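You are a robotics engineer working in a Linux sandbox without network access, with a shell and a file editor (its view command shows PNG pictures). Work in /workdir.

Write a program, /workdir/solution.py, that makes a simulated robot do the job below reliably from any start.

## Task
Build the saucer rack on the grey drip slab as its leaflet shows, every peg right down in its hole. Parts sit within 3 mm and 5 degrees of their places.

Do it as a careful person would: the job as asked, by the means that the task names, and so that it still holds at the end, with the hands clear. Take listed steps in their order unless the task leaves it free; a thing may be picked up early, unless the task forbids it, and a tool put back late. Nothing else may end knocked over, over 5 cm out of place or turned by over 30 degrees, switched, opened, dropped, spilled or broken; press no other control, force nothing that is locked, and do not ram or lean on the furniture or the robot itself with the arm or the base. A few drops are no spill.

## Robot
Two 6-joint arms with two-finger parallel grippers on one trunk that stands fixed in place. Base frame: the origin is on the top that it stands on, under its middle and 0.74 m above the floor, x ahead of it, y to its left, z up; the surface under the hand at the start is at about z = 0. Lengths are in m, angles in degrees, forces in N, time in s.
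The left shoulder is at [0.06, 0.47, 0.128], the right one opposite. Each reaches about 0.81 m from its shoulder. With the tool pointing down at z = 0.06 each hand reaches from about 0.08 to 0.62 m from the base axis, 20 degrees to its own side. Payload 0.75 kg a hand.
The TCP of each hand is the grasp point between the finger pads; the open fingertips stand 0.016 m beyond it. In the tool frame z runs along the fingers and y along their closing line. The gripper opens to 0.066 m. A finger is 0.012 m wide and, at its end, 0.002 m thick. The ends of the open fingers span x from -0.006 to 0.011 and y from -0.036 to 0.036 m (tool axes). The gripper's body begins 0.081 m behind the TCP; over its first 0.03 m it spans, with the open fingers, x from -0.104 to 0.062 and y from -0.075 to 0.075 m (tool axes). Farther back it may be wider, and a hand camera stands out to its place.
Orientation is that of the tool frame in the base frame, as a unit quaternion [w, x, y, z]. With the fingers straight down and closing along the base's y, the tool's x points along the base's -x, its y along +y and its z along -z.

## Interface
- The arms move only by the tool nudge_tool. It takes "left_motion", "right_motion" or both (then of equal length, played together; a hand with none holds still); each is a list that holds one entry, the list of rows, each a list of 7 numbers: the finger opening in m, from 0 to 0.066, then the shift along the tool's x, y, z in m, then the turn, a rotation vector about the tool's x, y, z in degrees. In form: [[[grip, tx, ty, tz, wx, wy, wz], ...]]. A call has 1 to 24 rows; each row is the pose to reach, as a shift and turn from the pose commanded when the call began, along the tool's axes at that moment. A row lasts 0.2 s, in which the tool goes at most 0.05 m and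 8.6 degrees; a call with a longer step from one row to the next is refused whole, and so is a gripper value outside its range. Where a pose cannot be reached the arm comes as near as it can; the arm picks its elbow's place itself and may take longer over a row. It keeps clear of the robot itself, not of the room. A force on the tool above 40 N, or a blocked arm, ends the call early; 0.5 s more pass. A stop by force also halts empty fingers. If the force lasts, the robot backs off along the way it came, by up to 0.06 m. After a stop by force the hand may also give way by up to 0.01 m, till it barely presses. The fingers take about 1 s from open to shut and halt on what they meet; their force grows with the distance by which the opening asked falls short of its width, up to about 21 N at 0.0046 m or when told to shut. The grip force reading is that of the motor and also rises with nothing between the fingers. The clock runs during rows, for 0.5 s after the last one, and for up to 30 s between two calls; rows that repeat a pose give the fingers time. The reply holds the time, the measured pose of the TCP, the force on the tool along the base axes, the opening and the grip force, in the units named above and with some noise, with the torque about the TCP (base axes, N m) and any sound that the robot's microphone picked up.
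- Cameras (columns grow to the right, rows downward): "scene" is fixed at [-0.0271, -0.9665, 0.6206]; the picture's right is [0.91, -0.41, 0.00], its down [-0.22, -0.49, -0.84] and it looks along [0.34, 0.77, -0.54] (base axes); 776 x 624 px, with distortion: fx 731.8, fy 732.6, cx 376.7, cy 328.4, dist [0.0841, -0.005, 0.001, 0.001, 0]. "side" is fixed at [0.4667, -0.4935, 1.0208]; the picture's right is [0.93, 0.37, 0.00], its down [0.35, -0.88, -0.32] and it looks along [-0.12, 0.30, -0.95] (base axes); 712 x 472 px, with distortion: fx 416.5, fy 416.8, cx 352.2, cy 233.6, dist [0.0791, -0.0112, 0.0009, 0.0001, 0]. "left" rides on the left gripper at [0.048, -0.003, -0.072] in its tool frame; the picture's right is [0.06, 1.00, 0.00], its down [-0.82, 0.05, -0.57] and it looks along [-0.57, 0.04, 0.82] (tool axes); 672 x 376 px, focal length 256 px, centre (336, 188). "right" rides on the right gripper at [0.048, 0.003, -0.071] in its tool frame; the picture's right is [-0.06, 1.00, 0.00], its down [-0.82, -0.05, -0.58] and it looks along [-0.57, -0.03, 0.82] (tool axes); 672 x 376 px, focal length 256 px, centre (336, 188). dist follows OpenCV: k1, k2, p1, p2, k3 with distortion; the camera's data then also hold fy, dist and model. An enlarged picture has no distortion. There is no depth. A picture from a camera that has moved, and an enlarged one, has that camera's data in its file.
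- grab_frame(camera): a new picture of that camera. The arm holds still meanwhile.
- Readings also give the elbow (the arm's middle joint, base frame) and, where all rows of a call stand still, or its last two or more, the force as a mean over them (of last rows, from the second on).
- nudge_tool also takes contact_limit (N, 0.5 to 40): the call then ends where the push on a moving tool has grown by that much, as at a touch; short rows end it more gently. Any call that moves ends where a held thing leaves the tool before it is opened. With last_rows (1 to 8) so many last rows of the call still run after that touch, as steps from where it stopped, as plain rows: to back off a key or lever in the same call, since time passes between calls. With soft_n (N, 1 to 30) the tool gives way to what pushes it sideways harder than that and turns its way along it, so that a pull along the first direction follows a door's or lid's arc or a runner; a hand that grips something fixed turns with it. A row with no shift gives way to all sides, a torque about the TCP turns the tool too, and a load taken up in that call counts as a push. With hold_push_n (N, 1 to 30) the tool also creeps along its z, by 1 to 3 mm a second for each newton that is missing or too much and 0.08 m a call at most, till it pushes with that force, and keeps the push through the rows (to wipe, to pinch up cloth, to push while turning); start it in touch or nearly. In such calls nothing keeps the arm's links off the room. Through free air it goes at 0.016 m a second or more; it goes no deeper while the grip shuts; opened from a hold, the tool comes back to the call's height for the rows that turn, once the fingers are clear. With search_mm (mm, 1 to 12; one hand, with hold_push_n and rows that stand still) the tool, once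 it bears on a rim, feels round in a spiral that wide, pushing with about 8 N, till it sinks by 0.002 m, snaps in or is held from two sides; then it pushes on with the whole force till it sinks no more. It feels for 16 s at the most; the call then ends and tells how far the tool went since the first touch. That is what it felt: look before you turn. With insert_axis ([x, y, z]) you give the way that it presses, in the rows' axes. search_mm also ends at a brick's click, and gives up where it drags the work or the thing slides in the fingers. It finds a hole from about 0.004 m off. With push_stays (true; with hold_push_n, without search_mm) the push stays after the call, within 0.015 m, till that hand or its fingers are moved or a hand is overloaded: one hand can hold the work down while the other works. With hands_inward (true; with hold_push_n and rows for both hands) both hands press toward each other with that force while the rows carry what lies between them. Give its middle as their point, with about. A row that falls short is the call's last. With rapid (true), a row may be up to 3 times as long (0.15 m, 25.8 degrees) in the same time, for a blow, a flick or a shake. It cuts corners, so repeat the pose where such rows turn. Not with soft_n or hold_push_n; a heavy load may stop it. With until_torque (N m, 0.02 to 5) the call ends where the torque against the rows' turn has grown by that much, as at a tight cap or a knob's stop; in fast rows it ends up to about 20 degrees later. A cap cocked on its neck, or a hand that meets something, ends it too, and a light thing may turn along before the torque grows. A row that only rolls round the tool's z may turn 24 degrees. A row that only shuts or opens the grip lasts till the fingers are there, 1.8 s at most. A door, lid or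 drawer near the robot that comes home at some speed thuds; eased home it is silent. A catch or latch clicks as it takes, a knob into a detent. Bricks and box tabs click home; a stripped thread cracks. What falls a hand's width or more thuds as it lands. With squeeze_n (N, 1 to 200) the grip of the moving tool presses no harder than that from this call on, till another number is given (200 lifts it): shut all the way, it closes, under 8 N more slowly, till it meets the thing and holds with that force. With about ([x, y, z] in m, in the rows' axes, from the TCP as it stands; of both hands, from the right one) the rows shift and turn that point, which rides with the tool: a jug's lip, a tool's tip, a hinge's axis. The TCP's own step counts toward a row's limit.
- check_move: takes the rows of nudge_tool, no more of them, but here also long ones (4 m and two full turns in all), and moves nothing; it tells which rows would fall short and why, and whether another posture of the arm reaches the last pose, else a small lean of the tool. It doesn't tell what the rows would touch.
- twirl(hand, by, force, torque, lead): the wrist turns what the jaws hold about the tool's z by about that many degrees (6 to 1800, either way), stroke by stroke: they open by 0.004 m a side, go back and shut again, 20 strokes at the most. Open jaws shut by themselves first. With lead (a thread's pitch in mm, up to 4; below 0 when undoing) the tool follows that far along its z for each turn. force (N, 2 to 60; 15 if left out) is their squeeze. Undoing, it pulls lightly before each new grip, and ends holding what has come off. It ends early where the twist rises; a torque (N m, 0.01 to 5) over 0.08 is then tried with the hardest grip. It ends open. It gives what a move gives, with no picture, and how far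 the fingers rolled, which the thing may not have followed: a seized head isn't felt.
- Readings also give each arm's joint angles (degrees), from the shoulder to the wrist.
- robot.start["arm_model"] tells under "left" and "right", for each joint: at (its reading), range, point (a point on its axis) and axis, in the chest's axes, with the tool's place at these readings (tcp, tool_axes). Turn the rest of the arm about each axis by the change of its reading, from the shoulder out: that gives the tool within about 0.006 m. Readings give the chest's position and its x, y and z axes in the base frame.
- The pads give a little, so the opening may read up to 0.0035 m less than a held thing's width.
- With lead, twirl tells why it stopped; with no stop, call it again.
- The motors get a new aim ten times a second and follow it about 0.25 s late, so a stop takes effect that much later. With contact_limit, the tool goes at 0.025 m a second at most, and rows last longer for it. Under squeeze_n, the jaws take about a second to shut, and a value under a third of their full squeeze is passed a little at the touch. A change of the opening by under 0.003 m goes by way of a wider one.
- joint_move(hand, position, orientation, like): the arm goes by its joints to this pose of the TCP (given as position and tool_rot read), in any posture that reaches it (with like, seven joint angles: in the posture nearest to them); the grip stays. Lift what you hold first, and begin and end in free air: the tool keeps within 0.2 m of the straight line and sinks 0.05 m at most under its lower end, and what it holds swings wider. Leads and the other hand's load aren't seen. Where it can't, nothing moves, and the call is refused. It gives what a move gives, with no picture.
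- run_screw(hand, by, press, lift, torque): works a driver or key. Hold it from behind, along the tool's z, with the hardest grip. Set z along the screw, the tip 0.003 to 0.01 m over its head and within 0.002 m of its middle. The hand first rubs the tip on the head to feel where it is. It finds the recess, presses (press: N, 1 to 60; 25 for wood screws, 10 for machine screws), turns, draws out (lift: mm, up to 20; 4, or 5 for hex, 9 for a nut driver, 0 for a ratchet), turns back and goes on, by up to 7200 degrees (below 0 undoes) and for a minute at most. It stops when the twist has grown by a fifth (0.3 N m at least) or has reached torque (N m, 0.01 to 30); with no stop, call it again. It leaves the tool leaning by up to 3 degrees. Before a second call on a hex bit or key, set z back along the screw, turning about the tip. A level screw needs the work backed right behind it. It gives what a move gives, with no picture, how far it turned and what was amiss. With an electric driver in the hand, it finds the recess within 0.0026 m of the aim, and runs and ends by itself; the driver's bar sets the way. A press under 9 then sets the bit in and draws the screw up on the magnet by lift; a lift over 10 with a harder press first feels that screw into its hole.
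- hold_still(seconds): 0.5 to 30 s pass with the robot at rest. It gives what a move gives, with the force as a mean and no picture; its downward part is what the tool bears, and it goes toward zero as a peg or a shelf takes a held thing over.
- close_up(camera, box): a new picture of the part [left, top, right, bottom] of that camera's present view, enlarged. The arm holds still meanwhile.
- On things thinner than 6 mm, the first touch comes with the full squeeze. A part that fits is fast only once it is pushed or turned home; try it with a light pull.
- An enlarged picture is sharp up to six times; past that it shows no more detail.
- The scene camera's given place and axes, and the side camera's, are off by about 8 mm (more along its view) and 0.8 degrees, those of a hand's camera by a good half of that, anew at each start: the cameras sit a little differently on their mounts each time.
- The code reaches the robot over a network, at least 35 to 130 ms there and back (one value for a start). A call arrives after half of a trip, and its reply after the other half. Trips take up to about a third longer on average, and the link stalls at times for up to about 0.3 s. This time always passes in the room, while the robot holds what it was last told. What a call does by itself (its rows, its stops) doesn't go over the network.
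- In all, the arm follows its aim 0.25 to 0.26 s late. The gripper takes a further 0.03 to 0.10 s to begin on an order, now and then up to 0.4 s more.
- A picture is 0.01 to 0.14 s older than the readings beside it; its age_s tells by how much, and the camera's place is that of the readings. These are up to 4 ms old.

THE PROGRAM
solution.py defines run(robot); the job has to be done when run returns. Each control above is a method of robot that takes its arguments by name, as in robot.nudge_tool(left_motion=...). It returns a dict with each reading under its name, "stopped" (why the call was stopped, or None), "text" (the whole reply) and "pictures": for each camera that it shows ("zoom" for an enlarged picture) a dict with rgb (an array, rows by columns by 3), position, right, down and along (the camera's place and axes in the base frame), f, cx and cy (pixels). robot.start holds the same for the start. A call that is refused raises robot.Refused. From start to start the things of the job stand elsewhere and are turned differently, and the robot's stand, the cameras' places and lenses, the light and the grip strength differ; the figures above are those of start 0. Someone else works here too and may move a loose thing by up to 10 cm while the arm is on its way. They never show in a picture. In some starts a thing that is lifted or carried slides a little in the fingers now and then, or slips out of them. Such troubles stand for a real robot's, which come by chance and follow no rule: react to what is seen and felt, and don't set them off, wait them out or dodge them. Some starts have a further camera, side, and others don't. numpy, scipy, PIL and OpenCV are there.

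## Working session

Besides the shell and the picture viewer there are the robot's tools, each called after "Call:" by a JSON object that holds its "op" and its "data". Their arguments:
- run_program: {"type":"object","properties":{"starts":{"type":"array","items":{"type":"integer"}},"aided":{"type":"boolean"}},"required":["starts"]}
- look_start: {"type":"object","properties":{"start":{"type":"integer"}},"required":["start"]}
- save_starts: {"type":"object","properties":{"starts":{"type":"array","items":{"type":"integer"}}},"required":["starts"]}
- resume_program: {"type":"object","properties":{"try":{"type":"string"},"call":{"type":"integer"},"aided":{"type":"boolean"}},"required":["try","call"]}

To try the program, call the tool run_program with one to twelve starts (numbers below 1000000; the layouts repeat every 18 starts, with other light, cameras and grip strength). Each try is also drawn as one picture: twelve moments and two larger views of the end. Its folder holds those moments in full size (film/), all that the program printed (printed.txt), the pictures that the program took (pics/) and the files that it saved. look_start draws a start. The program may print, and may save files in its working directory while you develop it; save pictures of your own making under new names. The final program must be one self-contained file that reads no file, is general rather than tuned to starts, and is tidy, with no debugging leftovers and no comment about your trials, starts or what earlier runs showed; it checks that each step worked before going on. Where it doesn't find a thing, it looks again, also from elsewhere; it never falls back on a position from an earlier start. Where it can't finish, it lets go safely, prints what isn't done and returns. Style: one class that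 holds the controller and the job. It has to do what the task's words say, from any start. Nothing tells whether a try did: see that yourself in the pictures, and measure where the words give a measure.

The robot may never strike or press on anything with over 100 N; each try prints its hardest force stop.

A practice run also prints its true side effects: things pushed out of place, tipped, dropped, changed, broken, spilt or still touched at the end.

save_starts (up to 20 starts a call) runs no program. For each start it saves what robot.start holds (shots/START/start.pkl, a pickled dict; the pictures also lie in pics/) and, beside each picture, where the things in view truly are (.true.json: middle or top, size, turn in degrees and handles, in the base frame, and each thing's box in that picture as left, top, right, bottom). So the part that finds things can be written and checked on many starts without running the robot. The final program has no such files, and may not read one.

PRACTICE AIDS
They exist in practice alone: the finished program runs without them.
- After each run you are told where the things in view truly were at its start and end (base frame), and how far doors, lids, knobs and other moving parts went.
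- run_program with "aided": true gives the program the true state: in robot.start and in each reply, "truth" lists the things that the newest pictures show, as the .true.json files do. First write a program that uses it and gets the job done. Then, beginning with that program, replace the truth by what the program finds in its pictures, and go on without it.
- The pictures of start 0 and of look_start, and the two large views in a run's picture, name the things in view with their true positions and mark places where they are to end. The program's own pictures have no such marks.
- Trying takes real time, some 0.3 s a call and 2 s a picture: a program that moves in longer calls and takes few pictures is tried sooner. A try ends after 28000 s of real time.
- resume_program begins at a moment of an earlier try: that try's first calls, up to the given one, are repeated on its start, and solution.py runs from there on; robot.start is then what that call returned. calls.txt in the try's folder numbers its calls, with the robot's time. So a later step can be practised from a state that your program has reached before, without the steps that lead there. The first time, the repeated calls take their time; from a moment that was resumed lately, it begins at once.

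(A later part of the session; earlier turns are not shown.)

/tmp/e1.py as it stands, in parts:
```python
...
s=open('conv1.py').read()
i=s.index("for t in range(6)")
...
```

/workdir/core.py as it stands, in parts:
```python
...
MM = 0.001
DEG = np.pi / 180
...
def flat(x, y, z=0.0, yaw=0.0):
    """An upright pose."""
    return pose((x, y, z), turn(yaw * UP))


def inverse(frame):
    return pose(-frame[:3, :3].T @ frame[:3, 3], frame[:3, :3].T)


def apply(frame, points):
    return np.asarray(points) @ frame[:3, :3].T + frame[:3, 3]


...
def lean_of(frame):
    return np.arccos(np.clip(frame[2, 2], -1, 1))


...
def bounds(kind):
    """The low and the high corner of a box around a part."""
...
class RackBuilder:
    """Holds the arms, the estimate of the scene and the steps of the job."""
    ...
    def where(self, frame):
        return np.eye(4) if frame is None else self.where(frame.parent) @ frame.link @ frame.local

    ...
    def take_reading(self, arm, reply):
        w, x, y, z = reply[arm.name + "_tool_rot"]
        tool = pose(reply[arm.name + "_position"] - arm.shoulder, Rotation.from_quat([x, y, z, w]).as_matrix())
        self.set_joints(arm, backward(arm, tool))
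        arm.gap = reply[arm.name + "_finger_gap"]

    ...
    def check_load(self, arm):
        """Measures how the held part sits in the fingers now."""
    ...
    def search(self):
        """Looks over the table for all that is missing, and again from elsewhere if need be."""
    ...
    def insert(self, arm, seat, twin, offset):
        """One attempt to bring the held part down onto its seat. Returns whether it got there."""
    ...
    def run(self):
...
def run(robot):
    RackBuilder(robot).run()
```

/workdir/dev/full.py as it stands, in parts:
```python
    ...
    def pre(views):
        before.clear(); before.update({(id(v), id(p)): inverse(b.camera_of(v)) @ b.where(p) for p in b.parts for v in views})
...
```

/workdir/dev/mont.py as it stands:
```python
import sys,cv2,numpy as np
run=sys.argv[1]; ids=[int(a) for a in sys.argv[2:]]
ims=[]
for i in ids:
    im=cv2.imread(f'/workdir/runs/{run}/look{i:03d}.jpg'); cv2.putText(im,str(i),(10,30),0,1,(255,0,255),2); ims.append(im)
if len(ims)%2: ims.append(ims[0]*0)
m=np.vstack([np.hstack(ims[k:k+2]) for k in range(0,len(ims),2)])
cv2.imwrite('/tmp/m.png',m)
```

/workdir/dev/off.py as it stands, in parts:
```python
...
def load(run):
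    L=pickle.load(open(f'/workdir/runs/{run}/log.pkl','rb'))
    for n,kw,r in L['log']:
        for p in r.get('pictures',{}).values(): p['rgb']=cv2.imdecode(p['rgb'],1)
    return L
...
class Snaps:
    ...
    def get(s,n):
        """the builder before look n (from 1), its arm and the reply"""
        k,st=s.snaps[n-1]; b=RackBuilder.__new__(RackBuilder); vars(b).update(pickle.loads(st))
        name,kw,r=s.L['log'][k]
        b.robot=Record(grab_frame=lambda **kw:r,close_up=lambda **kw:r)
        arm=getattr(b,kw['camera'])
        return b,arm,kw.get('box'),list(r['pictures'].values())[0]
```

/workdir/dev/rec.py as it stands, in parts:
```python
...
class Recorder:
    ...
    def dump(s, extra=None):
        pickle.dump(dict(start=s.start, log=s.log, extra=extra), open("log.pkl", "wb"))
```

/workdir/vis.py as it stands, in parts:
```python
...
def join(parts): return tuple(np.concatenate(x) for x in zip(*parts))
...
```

View /tmp/m.png

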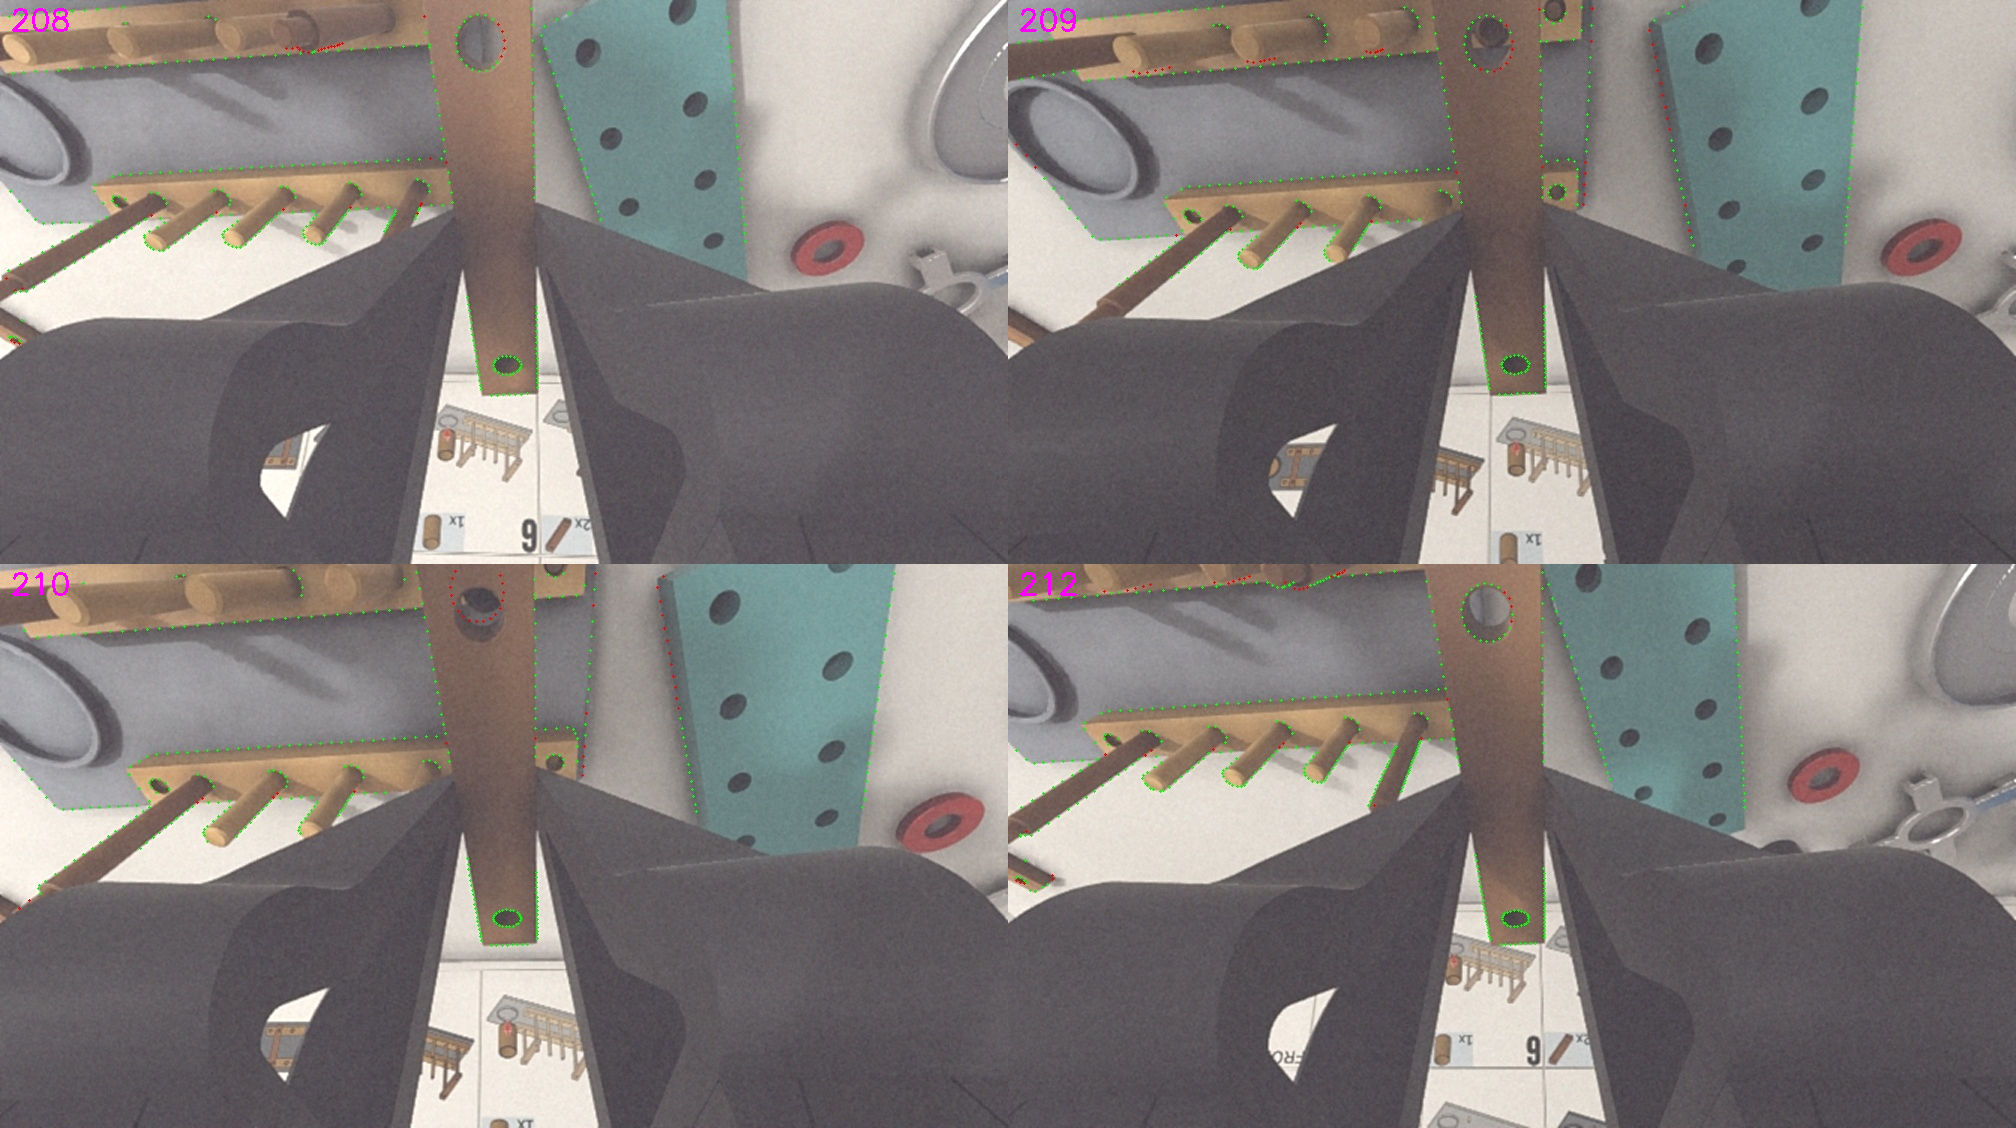

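```bash
cd /workdir && cp core.py dev/core010.py && cat dev/replay.py && cat > dev/replay.py <<'EOF'
"""replays a run with the code that made it; saves the state before each pick's first check and before each inspection"""
import sys, pickle, importlib, numpy as np, cv2
sys.path.insert(0,'/workdir')
core=importlib.import_module(sys.argv[1]); run=sys.argv[2]
L=pickle.load(open(f'/workdir/runs/{run}/log.pkl','rb'))
class Done(Exception): pass
class Feed:
    Refused=KeyboardInterrupt
    def __init__(s): s.start=L['start']; s.k=0
    def __getattr__(s,name):
        def call(**kw):
            if s.k>=len(L['log']): raise Done
            n,kw0,r=L['log'][s.k]
            if n!=name: print('diverged at',s.k,n,name); raise Done
            s.k+=1; r=dict(r); r['pictures']={c:{**p,'rgb':cv2.imdecode(p['rgb'],1)} for c,p in r['pictures'].items()}
            return r
        return call
R=Feed(); b=core.RackBuilder(R); snaps=[]; fresh=[0]
def snap(tag): snaps.append((tag,R.k,pickle.dumps({k:v for k,v in vars(b).items() if k!='robot' and not callable(v)})))
def wrap(n,pre):
    f=getattr(b,n)
    def g(*a,**k): pre(*a); return f(*a,**k)
    setattr(b,n,g)
def picked(*a): fresh[0]=1; snap('pick')
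def checked(arm):
    if fresh[0]: snap('held'); fresh[0]=0
wrap('pick',picked); wrap('check_load',checked); wrap('inspect',lambda:snap('inspect')); wrap('search',lambda:snap('search'))
try: b.run()
except Done: pass
pickle.dump(snaps,open(f'/workdir/runs/{run}/snaps.pkl','wb')); print(run,R.k,len(L['log']),len(snaps))
EOF
cd dev; export OMP_NUM_THREADS=1; time ( (python3 replay.py core010 010_start38; python3 replay.py core010 010_start41) & (python3 replay.py core010 010_start46; python3 replay.py core010 010_start51); wait )
```

```text
"""replays a run's own solution.py against its log and saves the estimate before each look"""
import sys,pickle,importlib.util,copy,numpy as np,cv2,os
run=sys.argv[1]; d=f'/workdir/runs/{run}'
spec=importlib.util.spec_from_file_location('old',d+'/solution.py'); m=importlib.util.module_from_spec(spec); spec.loader.exec_module(m)
L=pickle.load(open(d+'/log.pkl','rb'))
class Fake:
    start=L['start']; k=0; Refused=Exception
    def __getattr__(s,name):
        def call(**kw):
            n,_,r=L['log'][s.k]; assert n==name,(n,name,s.k); s.k+=1
            return {**r,'pictures':{c:{**p,'rgb':cv2.imdecode(p['rgb'],1)} for c,p in r['pictures'].items()}}
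        return call
R=Fake(); b=m.RackBuilder(R); snaps=[]; look=b.look
def g(arm,box=None,*a,**k):
    st={k:v for k,v in vars(b).items() if k!='robot' and not callable(v)}
    snaps.append((R.k,pickle.dumps(st))); return look(arm,box,*a,**k)
b.look=g
try: b.run()
except Exception as e: print('ended',repr(e))
pickle.dump(snaps,open(d+'/snaps.pkl','wb')); print(len(snaps),R.k)
The short peg has not gone in; trying again.
The short peg has not gone in; trying again.
The short peg has not gone in; trying again.
The bar has not gone in; trying again.
Setback: the fingers have missed the tall peg.
Giving up: no tall peg is within reach.
Not in place: tall peg, tall peg.
010_start46 629 629 37
Setback: the bar is not where it should be.
Setback: the fingers have missed the tall peg.
Setback: the fingers have missed the tall peg.
Giving up: no tall peg is within reach.
Not in place: tall peg, tall peg.
010_start38 579 579 38
Setback: the right hand cannot reach its goal.
Setback: the right hand cannot reach its goal.
Setback: the right hand cannot reach its goal.
Setback: the right hand cannot reach its goal.
Giving up: no tall peg is within reach.
Not in place: tall peg.
010_start41 474 474 37
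The short peg has not gone in; trying again.
The short peg has not gone in; trying again.
The short peg has not gone in; trying again.
The short peg has not gone in; trying again.
The short peg has not gone in; trying again.
Setback: the right hand cannot reach its goal.
Setback: the right hand cannot reach its goal.
Setback: the right hand cannot reach its goal.
Setback: the right hand cannot reach its goal.
Setback: the right hand cannot reach its goal.
The cup has not gone in; trying again.
Setback: the fingers have missed the tall peg.
Giving up: no tall peg is within reach.
Not in place: tall peg, tall peg.
010_start51 647 647 41
real	5m24.130s
user	8m17.918s
sys	0m2.378s
```

```bash
cd /workdir/dev && cat > held2.py <<'EOF'
"""re-runs the checks of held parts with the present code and compares with the truth"""
from off import *
import core
NAMES={'rail':'peg rail','bar':'handle bar','cup':'teaspoon holder'}
def restore(st):
    b=RackBuilder.__new__(RackBuilder); vars(b).update(pickle.loads(st)); return b
def episodes(run,kinds):
    L=pickle.load(open(f'/workdir/runs/{run}/log.pkl','rb'))['log']
    y0=-0.25 if int(run.split('start')[1])%18 in (2,5) else -0.2
    for tag,k,st in pickle.load(open(f'/workdir/runs/{run}/snaps.pkl','rb')):
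        if tag!='held': continue
        b=restore(st); arm=b.right if b.right.held else b.left; part=arm.held
        if part.kind not in kinds: continue
        pos=[k]
        def pic(**kw):
            r=dict(L[pos[0]][2]); pos[0]+=1
            r['pictures']={c:{**p,'rgb':cv2.imdecode(p['rgb'],1)} for c,p in r['pictures'].items()}; return r
        b.robot=Record(grab_frame=pic,close_up=pic,Refused=KeyboardInterrupt); rows=[]
        while True:
            n,kw,r=L[pos[0]]
            if n=='grab_frame':
                at=pos[0]+1
                try: b.check_load(arm)
                except RuntimeError as e: print(e)
                G=flat(0.281,y0,0,-90*DEG)@inverse(b.where(b.slab)); est=G@b.where(part)
                c=apply(est,np.mean(bounds(part.kind),0))
                T=r['truth']; T=T['things'] if isinstance(T,dict) else T
                T=[t for t in T if t['name']==NAMES.get(part.kind,part.kind)]
                if T:
                    t=min(T,key=lambda t:np.linalg.norm(t['centre']-c))
                    e=(G@b.where(arm))[:3,:3].T@(c-t['centre'])/MM
                    rows.append((at,*e,lean_of(est)/DEG,t['tilt']))
            else:
                if n=='nudge_tool':
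                    if kw[arm.name+'_motion'][0][-1][0]>0: break
                    b.take_reading(arm,r)
                pos[0]+=1
        yield part.kind,np.array(rows)
if __name__=='__main__':
    kinds=sys.argv[1].split(','); res={}
    for run in sys.argv[2:]:
        for kind,rows in episodes(run,kinds):
            print(run,kind,' | '.join(f'c{r[0]:.0f} {r[1]:.1f} {r[2]:.1f} {r[3]:.1f} t{r[4]:.1f}/{r[5]:.0f}' for r in rows[1:]))
            res.setdefault(kind,[]).append(rows[2])
    for k,v in res.items(): print(k,np.mean(v,0)[1:],np.std(v,0)[1:])
EOF
export OMP_NUM_THREADS=1; time ( python3 held2.py "tall peg" 010_start{38,41,46,51} > /tmp/a.txt & python3 held2.py "short peg,bar,rail,cup" 010_start{38,41,46,51} >/tmp/b.txt; wait ); cut -c5-170 /tmp/a.txt;  grep -v "short peg c\|rail c" /tmp/b.txt | cut -c5-200
```

```text
start38 tall peg c250 1.6 -0.4 -1.9 t0.8/1 | c253 0.8 -0.3 -2.2 t0.8/1 | c258 1.5 0.5 -3.2 t0.7/1 | c261 1.3 0.2 -3.1 t0.8/3
start38 tall peg c279 0.8 0.1 -1.5 t0.9/1 | c282 0.8 -0.3 -1.7 t1.4/1 | c288 0.4 0.2 -2.0 t0.8/1 | c291 0.1 0.3 -2.7 t0.7/2
start38 tall peg c306 1.2 -0.5 -1.3 t1.3/1 | c309 1.2 0.0 -1.5 t0.8/1 | c316 0.5 -0.2 -1.8 t0.4/2 | c319 0.9 -0.4 -2.5 t0.5/3
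start38 tall peg c336 0.5 -0.4 -1.1 t0.6/1 | c339 0.4 -0.2 -1.0 t0.6/0 | c344 0.8 0.1 -0.9 t0.3/1 | c347 0.2 -0.1 -1.8 t0.8/3
start41 tall peg c248 3.1 -0.1 -4.0 t1.0/1 | c251 2.5 0.0 -3.2 t0.0/2 | c256 1.1 0.3 -3.8 t0.6/3 | c259 0.9 0.1 -3.6 t0.8/4
start41 tall peg c274 1.2 0.5 -2.2 t1.2/1 | c277 0.7 -0.0 -2.3 t0.8/1 | c284 0.8 0.3 -2.8 t0.3/2 | c287 -0.1 0.6 -3.2 t1.3/4
start41 tall peg c326 1.4 0.6 -2.1 t0.8/1 | c329 1.1 0.6 -2.0 t1.1/0 | c336 0.3 0.5 -2.1 t0.8/1 | c339 -0.1 0.1 -2.9 t0.5/2
start41 tall peg c357 1.3 0.3 -1.9 t1.8/2 | c360 1.2 0.1 -2.0 t0.6/1 | c364 0.7 0.2 -2.6 t1.3/2 | c367 0.1 0.3 -2.8 t0.6/4
start46 tall peg c344 1.0 0.3 -1.1 t0.3/0 | c347 1.2 0.5 -1.3 t0.3/0 | c353 1.3 0.7 -1.4 t0.3/0 | c356 0.8 0.5 -1.7 t0.6/1
start46 tall peg c371 1.0 0.5 -1.3 t1.0/1 | c374 0.0 0.3 -0.9 t0.7/1 | c381 0.6 0.6 -1.4 t1.0/1 | c384 -0.3 0.0 -2.0 t0.3/3
start46 tall peg c402 0.8 -0.0 -0.7 t1.3/1 | c405 0.1 -0.3 -0.6 t1.2/0 | c411 0.2 -0.3 -0.1 t0.7/1 | c414 -0.1 0.3 -0.3 t0.2/2
start46 tall peg c431 0.5 0.4 -0.5 t1.2/1 | c434 -0.1 0.2 0.1 t1.2/0 | c441 -0.5 0.1 -0.2 t1.3/1 | c444 -0.8 0.3 0.8 t0.4/2
start51 tall peg c366 1.5 0.7 -2.1 t0.5/1 | c369 0.6 0.3 -2.6 t0.6/1 | c376 1.4 0.7 -3.0 t0.6/1 | c379 0.8 -0.0 -3.2 t0.3/3
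start51 tall peg c410 1.0 0.2 -1.9 t1.4/2 | c413 0.1 0.4 -1.2 t1.1/1 | c419 0.7 0.5 -1.8 t1.1/1 | c422 0.3 0.7 -2.7 t0.7/3
start51 tall peg c451 0.6 0.6 -1.6 t0.7/1 | c454 0.6 0.4 -1.4 t1.0/0 | c458 0.6 0.7 -2.2 t0.3/1 | c461 0.2 0.9 -2.5 t0.8/2
start51 tall peg c477 0.3 0.7 -1.6 t0.9/1 | c480 0.9 0.6 -1.5 t0.9/0 | c487 -0.1 0.7 -1.9 t0.6/1 | c490 -0.5 -0.0 -2.3 t0.6/4
 peg [ 0.76  0.14 -1.58  0.82  0.62] [0.61 0.3  0.79 0.34 0.6 ]
start38 bar c391 0.2 -0.4 -1.1 t1.8/2 | c393 0.3 -0.3 -0.6 t0.3/1 | c399 0.3 -0.4 -0.3 t0.3/1 | c401 0.7 -0.2 -0.4 t0.7/0
start38 bar c414 0.8 -0.0 -1.2 t0.9/2 | c416 0.1 0.4 -1.1 t0.3/1 | c422 0.4 0.4 -0.8 t0.1/1 | c424 0.6 -0.1 -0.3 t0.8/0
start38 cup c438 -0.2 0.3 0.4 t0.6/1 | c440 -0.4 0.5 0.4 t0.4/0 | c446 -0.6 0.5 0.1 t0.3/0 | c448 -0.1 -0.3 0.6 t0.2/0
start41 bar c382 -0.1 0.3 -1.0 t1.5/2 | c384 0.5 -0.3 -1.2 t0.3/1 | c392 0.5 -0.1 -0.4 t0.5/2 | c394 0.4 -0.5 -0.4 t0.9/0
start41 bar c408 -0.1 -0.4 -0.4 t0.3/1 | c410 0.9 0.4 -1.3 t0.3/1 | c415 0.5 -0.5 -0.4 t0.4/1 | c417 0.5 -0.1 -0.0 t0.7/0
start41 cup c432 -0.6 0.3 -0.1 t0.8/1 | c434 -0.4 0.7 0.2 t0.6/1 | c437 -0.2 0.5 -0.1 t0.3/0 | c439 -0.2 0.6 0.4 t0.1/0
start46 bar c459 0.4 -0.3 -0.7 t1.5/2 | c461 0.1 0.1 -0.5 t0.1/1 | c468 4.0 -0.1 -3.5 t4.9/5 | c470 3.2 0.0 -2.6 t5.2/5 | c472 1.4 0.4 -1.1 t0.8/1 | c474 1.2 -0.4 -1.4 t0.2/1 | c482 1.1 0.0 -0.8 t
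start46 bar c498 0.5 -0.2 -0.3 t0.9/2 | c500 0.0 0.3 -0.5 t0.2/2 | c509 -0.1 -0.0 -0.1 t0.6/2 | c511 -0.2 0.2 -0.3 t0.9/1
start46 cup c526 -0.3 -0.7 0.6 t0.6/0 | c528 -0.5 -0.7 0.0 t0.6/0 | c534 -0.3 0.2 1.0 t0.5/0 | c536 -0.8 0.1 0.6 t0.3/0
start51 bar c505 -0.1 0.3 -0.1 t2.0/2 | c507 0.3 0.6 -1.1 t0.3/1 | c518 0.6 0.4 -0.5 t0.3/1 | c520 0.5 -0.2 -0.9 t0.5/1
start51 bar c534 0.5 -0.1 -0.5 t0.9/2 | c536 0.4 0.3 -0.9 t0.1/1 | c544 0.1 0.6 -0.3 t0.1/1 | c546 -0.1 0.3 -0.2 t0.8/1
start51 cup c560 0.3 -0.0 0.7 t0.6/1 | c562 0.1 -0.2 0.3 t0.4/0 | c566 -0.6 0.2 0.9 t0.4/0 | c568 -0.2 -0.2 0.7 t0.4/1 | c570 -0.6 0.2 0.8 t0.2/0 | c572 -0.6 -0.1 0.2 t0.3/0 | c575 -0.8 0.4 0.9 t0
 [-0.12  0.15  0.38  0.38  0.22] [0.37 0.35 0.22 0.2  0.42]
t peg [ 0.52 -0.   -0.01  0.43  0.32] [0.26 0.34 0.38 0.23 0.47]
[ 0.34  0.18 -0.9   0.24  1.12] [0.25 0.31 0.31 0.08 0.33]
[-0.3   0.07  0.22  0.51  0.25] [0.23 0.53 0.15 0.1  0.43]
real	2m22.069s
user	3m7.169s
sys	0m2.522s
```

```bash
cd /workdir && grep -n "zoom HELD" runs/010_start41/trace.txt | sed -n '29,40p' | cut -c1-60; python3 - <<'EOF'
import cv2,numpy as np
ims=[cv2.imread(f'runs/{r}/look{i:03d}.jpg') for r,i in (('010_start41',139),('010_start41',141))]
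print([i.shape for i in ims]); cv2.imwrite('/tmp/m.png',np.hstack(ims))
EOF
```

```text
357: 343.0 c229      look102 zoom HELD 0.95/103 d[-0.1 0.0 0
361: 345.8 c232      look104 zoom HELD 0.99/68 d[-0.4 -0.3 0
382: 367.1 c246      look109 zoom HELD 0.92/359 d[-0.3 0.0 1
388: 372.4 c249      look111 zoom HELD 0.99/366 d[-2.9 0.1 -
392: 375.9 c252      look113 zoom HELD 0.95/224 d[0.5 -0.0 -
398: 382.3 c257      look115 zoom HELD 0.97/156 d[-0.1 -0.1 
402: 385.1 c260      look117 zoom HELD 0.94/144 d[-0.8 -0.2 
420: 403.4 c272      look122 zoom HELD 0.99/368 d[-0.1 0.0 0
425: 409.0 c275      look124 zoom HELD 0.99/372 d[-0.1 -0.0 
429: 412.0 c278      look126 zoom HELD 0.94/225 d[0.5 -0.0 0
437: 421.9 c285      look128 zoom HELD 0.96/161 d[0.3 -0.0 0
441: 424.7 c288      look130 zoom HELD 0.96/157 d[-1.0 -0.2 
[(564, 1008, 3), (564, 1008, 3)]
```

View /tmp/m.png

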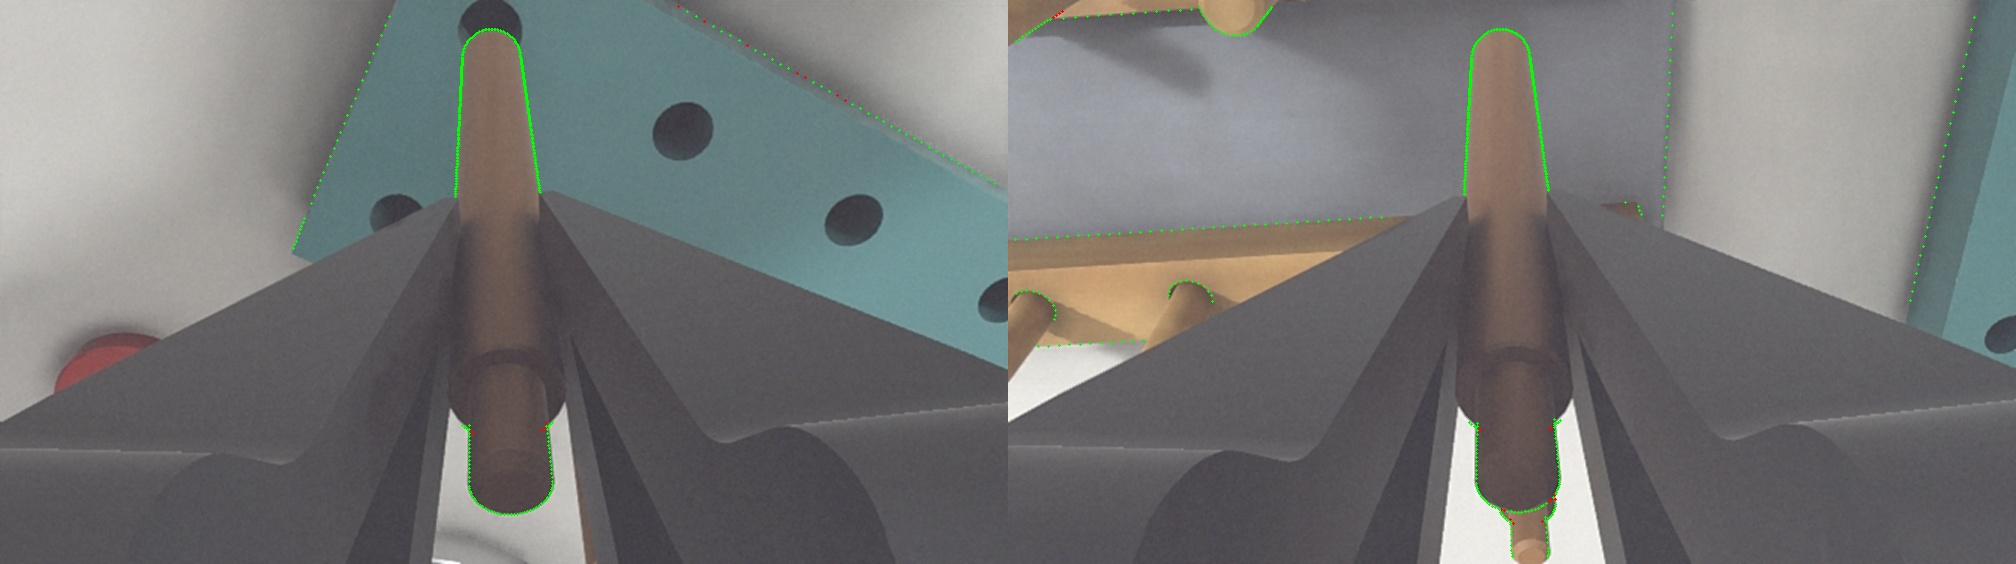

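```bash
cd /workdir/dev && cat > held3.py <<'EOF'
from held2 import *
kind=sys.argv[1]; exec(sys.argv[2])
rows=[r for run in sys.argv[3:] for k,r in episodes(run,[kind])]
print(sys.argv[2][:150])
for j in (2,3): v=np.array([r[j] for r in rows]); print('  ',j,np.mean(v,0)[1:],np.std(v,0)[1:])
EOF
export OMP_NUM_THREADS=1
t(){ python3 held3.py "tall peg" "SHAPES['tall peg'].rods=[(0,0,0,100,5,1.4,0.5),(0,0,100,112,$1,0,$2)]" 010_start{38,46,51}; }
b(){ python3 held3.py "bar" "SHAPES['bar'].boxes=[((-$1,-$2,0.2),($1,$2,11.8))]; SHAPES['bar'].holes=[(x,12,$3) for x in (-40,40)]" 010_start{38,41,46,51}; }
time ( (t 3.1 1.2; t 3.2 1.2; t 3.1 1.6) > /tmp/a.txt & (b 53.75 8.8 4; b 53.9 8.9 4;  b 53.75 8.8 4.1; t 3.0 0.8) > /tmp/b.txt; wait); cat /tmp/a.txt /tmp/b.txt
```

```text
SHAPES['tall peg'].rods=[(0,0,0,100,5,1.4,0.5),(0,0,100,112,3.1,0,1.2)]
   2 [ 0.28  0.12 -0.52  0.49  0.5 ] [0.39 0.32 0.47 0.27 0.5 ]
   3 [ 0.41  0.34 -0.72  0.34  1.  ] [0.51 0.36 0.6  0.17 0.41]
SHAPES['tall peg'].rods=[(0,0,0,100,5,1.4,0.5),(0,0,100,112,3.2,0,1.2)]
   2 [-0.13  0.09  0.42  0.66  0.5 ] [0.37 0.31 0.32 0.31 0.5 ]
   3 [0.08 0.31 0.36 1.16 1.  ] [0.44 0.35 0.32 0.41 0.41]
SHAPES['tall peg'].rods=[(0,0,0,100,5,1.4,0.5),(0,0,100,112,3.1,0,1.6)]
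   2 [ 0.56  0.14 -1.12  0.55  0.5 ] [0.4  0.32 0.47 0.28 0.5 ]
   3 [ 0.72  0.37 -1.34  0.35  1.  ] [0.43 0.35 0.59 0.17 0.41]
SHAPES['bar'].boxes=[((-53.75,-8.8,0.2),(53.75,8.8,11.8))]; SHAPES['bar'].holes=[(x,12,4) for x in (-40,40)]
   2 [ 0.19  0.18 -0.34  0.74  1.12] [0.27 0.31 0.33 0.13 0.33]
   3 [ 0.59  0.03 -0.21  1.42  1.75] [1.07 0.37 0.94 1.23 1.3 ]
SHAPES['bar'].boxes=[((-53.9,-8.9,0.2),(53.9,8.9,11.8))]; SHAPES['bar'].holes=[(x,12,4) for x in (-40,40)]
   2 [ 0.1   0.19 -0.01  1.15  1.12] [0.27 0.3  0.32 0.14 0.33]
   3 [0.2  0.03 0.33 1.82 1.75] [0.28 0.38 0.34 1.29 1.3 ]
SHAPES['bar'].boxes=[((-53.75,-8.8,0.2),(53.75,8.8,11.8))]; SHAPES['bar'].holes=[(x,12,4.1) for x in (-40,40)]
   2 [ 0.22  0.17 -0.44  0.58  1.12] [0.25 0.31 0.32 0.11 0.33]
   3 [ 0.33 -0.   -0.09  1.37  1.75] [0.32 0.38 0.4  1.54 1.3 ]
SHAPES['tall peg'].rods=[(0,0,0,100,5,1.4,0.5),(0,0,100,112,3.0,0,0.8)]
   2 [ 0.05  0.1  -0.46  0.78  0.5 ] [0.47 0.31 0.74 0.29 0.5 ]
   3 [ 0.07  0.32 -0.79  0.61  1.  ] [0.66 0.36 1.04 0.29 0.41]
real	1m55.327s
user	3m17.682s
sys	0m2.708s
```

```bash
cd /workdir && sed -n '658,694p' runs/010_start41/trace.txt | grep -v travel | cut -c1-260; sed -n '793,802p' runs/010_start46/trace.txt | cut -c1-260;  sed -n '856,866p' runs/010_start51/trace.txt | cut -c1-260; python3 dev/mont.py 010_start38 194 195 196
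```

```text
 671.5 c442  INSPECT real 1149
 673.4 c443      grip 0.066 gap 66.0 0.0
 690.5 c450      look186  tall peg#13 0.83/18 d[0.2 -0.1 3.3]
 690.5 c450      look187  slab#5 0.47/38 d[0.2 -0.1 0.3]
 690.5 c450      look188  slab#5 0.42/53 d[-0.2 0.1 0.3]; tall peg#13 0.64/25 d[0.1 0.3 3.3]
 690.5 c450  SEARCH real 1177
 693.3 c451      grip 0.066 gap 66.0 0.1
 735.3 c473      look189  
 735.3 c473      look190  
 735.3 c473      look191  
 735.3 c473      look192  
 735.3 c473      look193  
 735.3 c473      look194  
 735.3 c473      look195  
 735.3 c473      look196  
 735.3 c473      look197  
 735.3 c473      look198  
 735.3 c473      look199  
 735.3 c473  PRINT Giving up: no tall peg is within reach.
 735.3 c473  LET_GO real 1244
 735.3 c473  LET_GO real 1244
 741.3 c474  PRINT Not in place: tall peg.
 796.8 c539  INSPECT real 1458
 798.7 c540      grip 0.066 gap 66.1 0.0
 802.6 c541      travel right [254.9 -203.7 220.0] err [-0.1 -0.9 -1.8] gap 66.1
 807.3 c543      travel right [284.9 -143.7 220.0] err [-1.2 1.0 0.5] gap 66.1
 815.4 c546      travel right [284.9 -263.7 220.0] err [-0.9 -1.0 -0.8] gap 66.1
 815.4 c547      look233  tall peg#13 0.74/19 d[0.1 -0.1 3.3]
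 815.4 c547      look234  slab#5 0.35/37 d[-0.0 -0.3 0.3]
 815.4 c547      look235  slab#5 0.38/52 d[-0.0 0.2 0.3]; tall peg#13 0.77/26 d[0.3 0.1 3.3]
 815.4 c547  SEARCH real 1476
 818.3 c548      grip 0.066 gap 66.1 0.1
 854.5 c580  INSPECT real 1496
 856.3 c581      grip 0.066 gap 66.0 0.1
 860.5 c582      travel right [239.2 -195.4 220.0] err [-0.3 -0.2 -2.2] gap 66.0
 865.2 c584      travel right [269.2 -135.4 220.0] err [0.2 0.2 0.5] gap 66.0
 873.1 c587      travel right [269.2 -255.4 220.0] err [-0.6 0.3 -0.8] gap 66.0
 873.1 c588      look242  tall peg#15 0.83/12 d[-0.0 -0.2 2.2]; tall peg#16 0.74/19 d[-0.2 -0.1 3.6]
 873.1 c588      look243  slab#5 0.31/42 d[-0.0 -0.3 0.3]
 873.1 c588      look244  slab#5 0.45/53 d[0.0 0.2 0.3]; tall peg#15 0.69/26 d[0.2 0.0 2.3]; tall peg#16 0.85/26 d[0.1 0.1 3.5]
 873.1 c588    plan right tall peg#16 slab#5 4.16
 873.1 c588  PICK right tall peg#16 [229.5 -78.8 15.5] pitch 0 [0.0 0.0 78.0] yaw 0 real 1512
 877.3 c589      grip 0.022 gap 22.4 0.0
```

View /tmp/m.png

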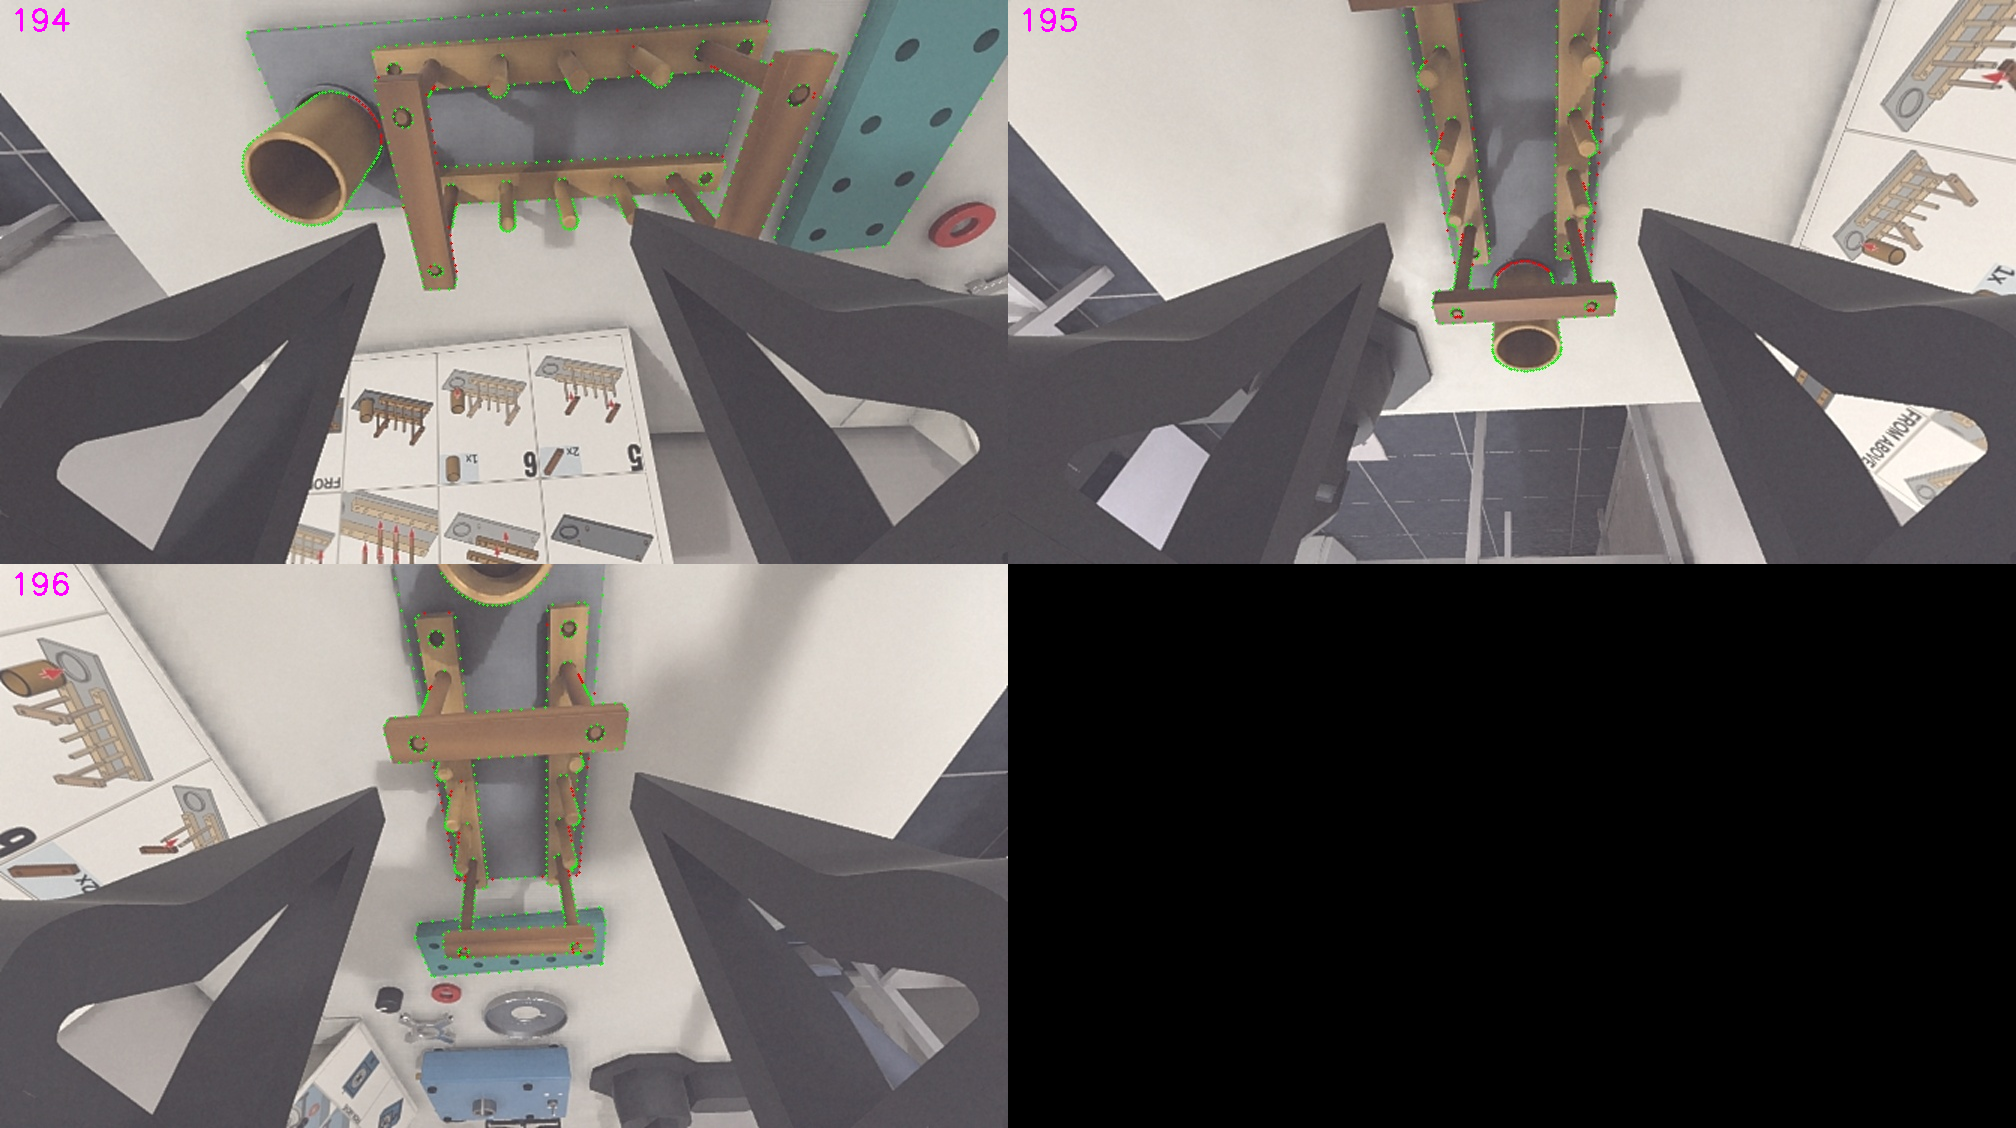

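```bash
cd /workdir && cat > dev/ana5.py <<'EOF'
import sys,re,glob,numpy as np
np.set_printoptions(precision=2,suppress=True,linewidth=200)
allr=[]
for f in sys.argv[1:]:
    rows=[]; prev=None; n=0
    for l in open(f+'/trace.txt'):
        if 'PLACE' in l: kind=l; p=np.array(re.findall(r'\[(.*?)\]',l)[0].split(),float); u=p[:2]-(60,-470); u/=np.linalg.norm(u)
        m=re.search(r'(go|PUSH) z\d+ err \[(.*?)\].*F \[(.*?)\]',l)
        if m:
            e=np.array(m[2].split(),float); F=np.array(m[3].split(),float)
            if m[1]=='PUSH' and prev is not None and 'peg' in kind and 'right' in kind:
                rows.append([prev[:2]@u,np.cross(u,prev[:2]),e[:2]@u,np.cross(u,e[:2]),e[2],F[2]])
            prev=e if m[1]=='go' else None
        elif 'look' in l: prev=None
    rows=np.array(rows); ok=rows[:,4]<3; allr+=list(rows[ok])
    print(f,len(rows),'free',rows[ok].mean(0),rows[ok].std(0)); print(rows[~ok]) if (~ok).any() else 0
a=np.array(allr); print(a.mean(0),a.std(0),np.corrcoef(a.T)[[0,1],[2,3]])
EOF
python3 -W ignore dev/ana5.py runs/010_start{38,41,46,51} runs/009_start{20,33}
```

```text
runs/010_start38 10 free [-0.    0.17  0.22  0.18  0.36  1.37] [0.23 0.24 0.52 0.26 0.69 0.65]
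runs/010_start41 10 free [-0.1   0.13  0.02  0.11 -0.3   1.49] [0.32 0.65 0.55 0.63 0.47 0.54]
runs/010_start46 10 free [-0.11  0.05  0.15 -0.15  0.44  1.56] [0.32 0.26 0.72 0.35 0.57 0.39]
runs/010_start51 15 free [-0.07  0.02  0.11 -0.08  0.26  1.54] [0.34 0.46 0.37 0.29 0.79 0.4 ]
[[ 0.59  0.55  0.78 -0.06  4.9   8.2 ]
 [ 0.2  -0.1   1.14 -0.05  4.9   8.9 ]
 [ 0.76  0.66  1.66  0.08  5.7   8.2 ]
 [ 0.22  0.96  1.59  0.29  4.8  11.9 ]
 [ 0.22  0.02  1.16 -0.34  4.3   9.5 ]]Traceback (most recent call last):
  File "/workdir/dev/ana5.py", line 15, in <module>
    rows=np.array(rows); ok=rows[:,4]<3; allr+=list(rows[ok])
                            ~~~~^^^^^
IndexError: too many indices for array: array is 1-dimensional, but 2 were indexed
```

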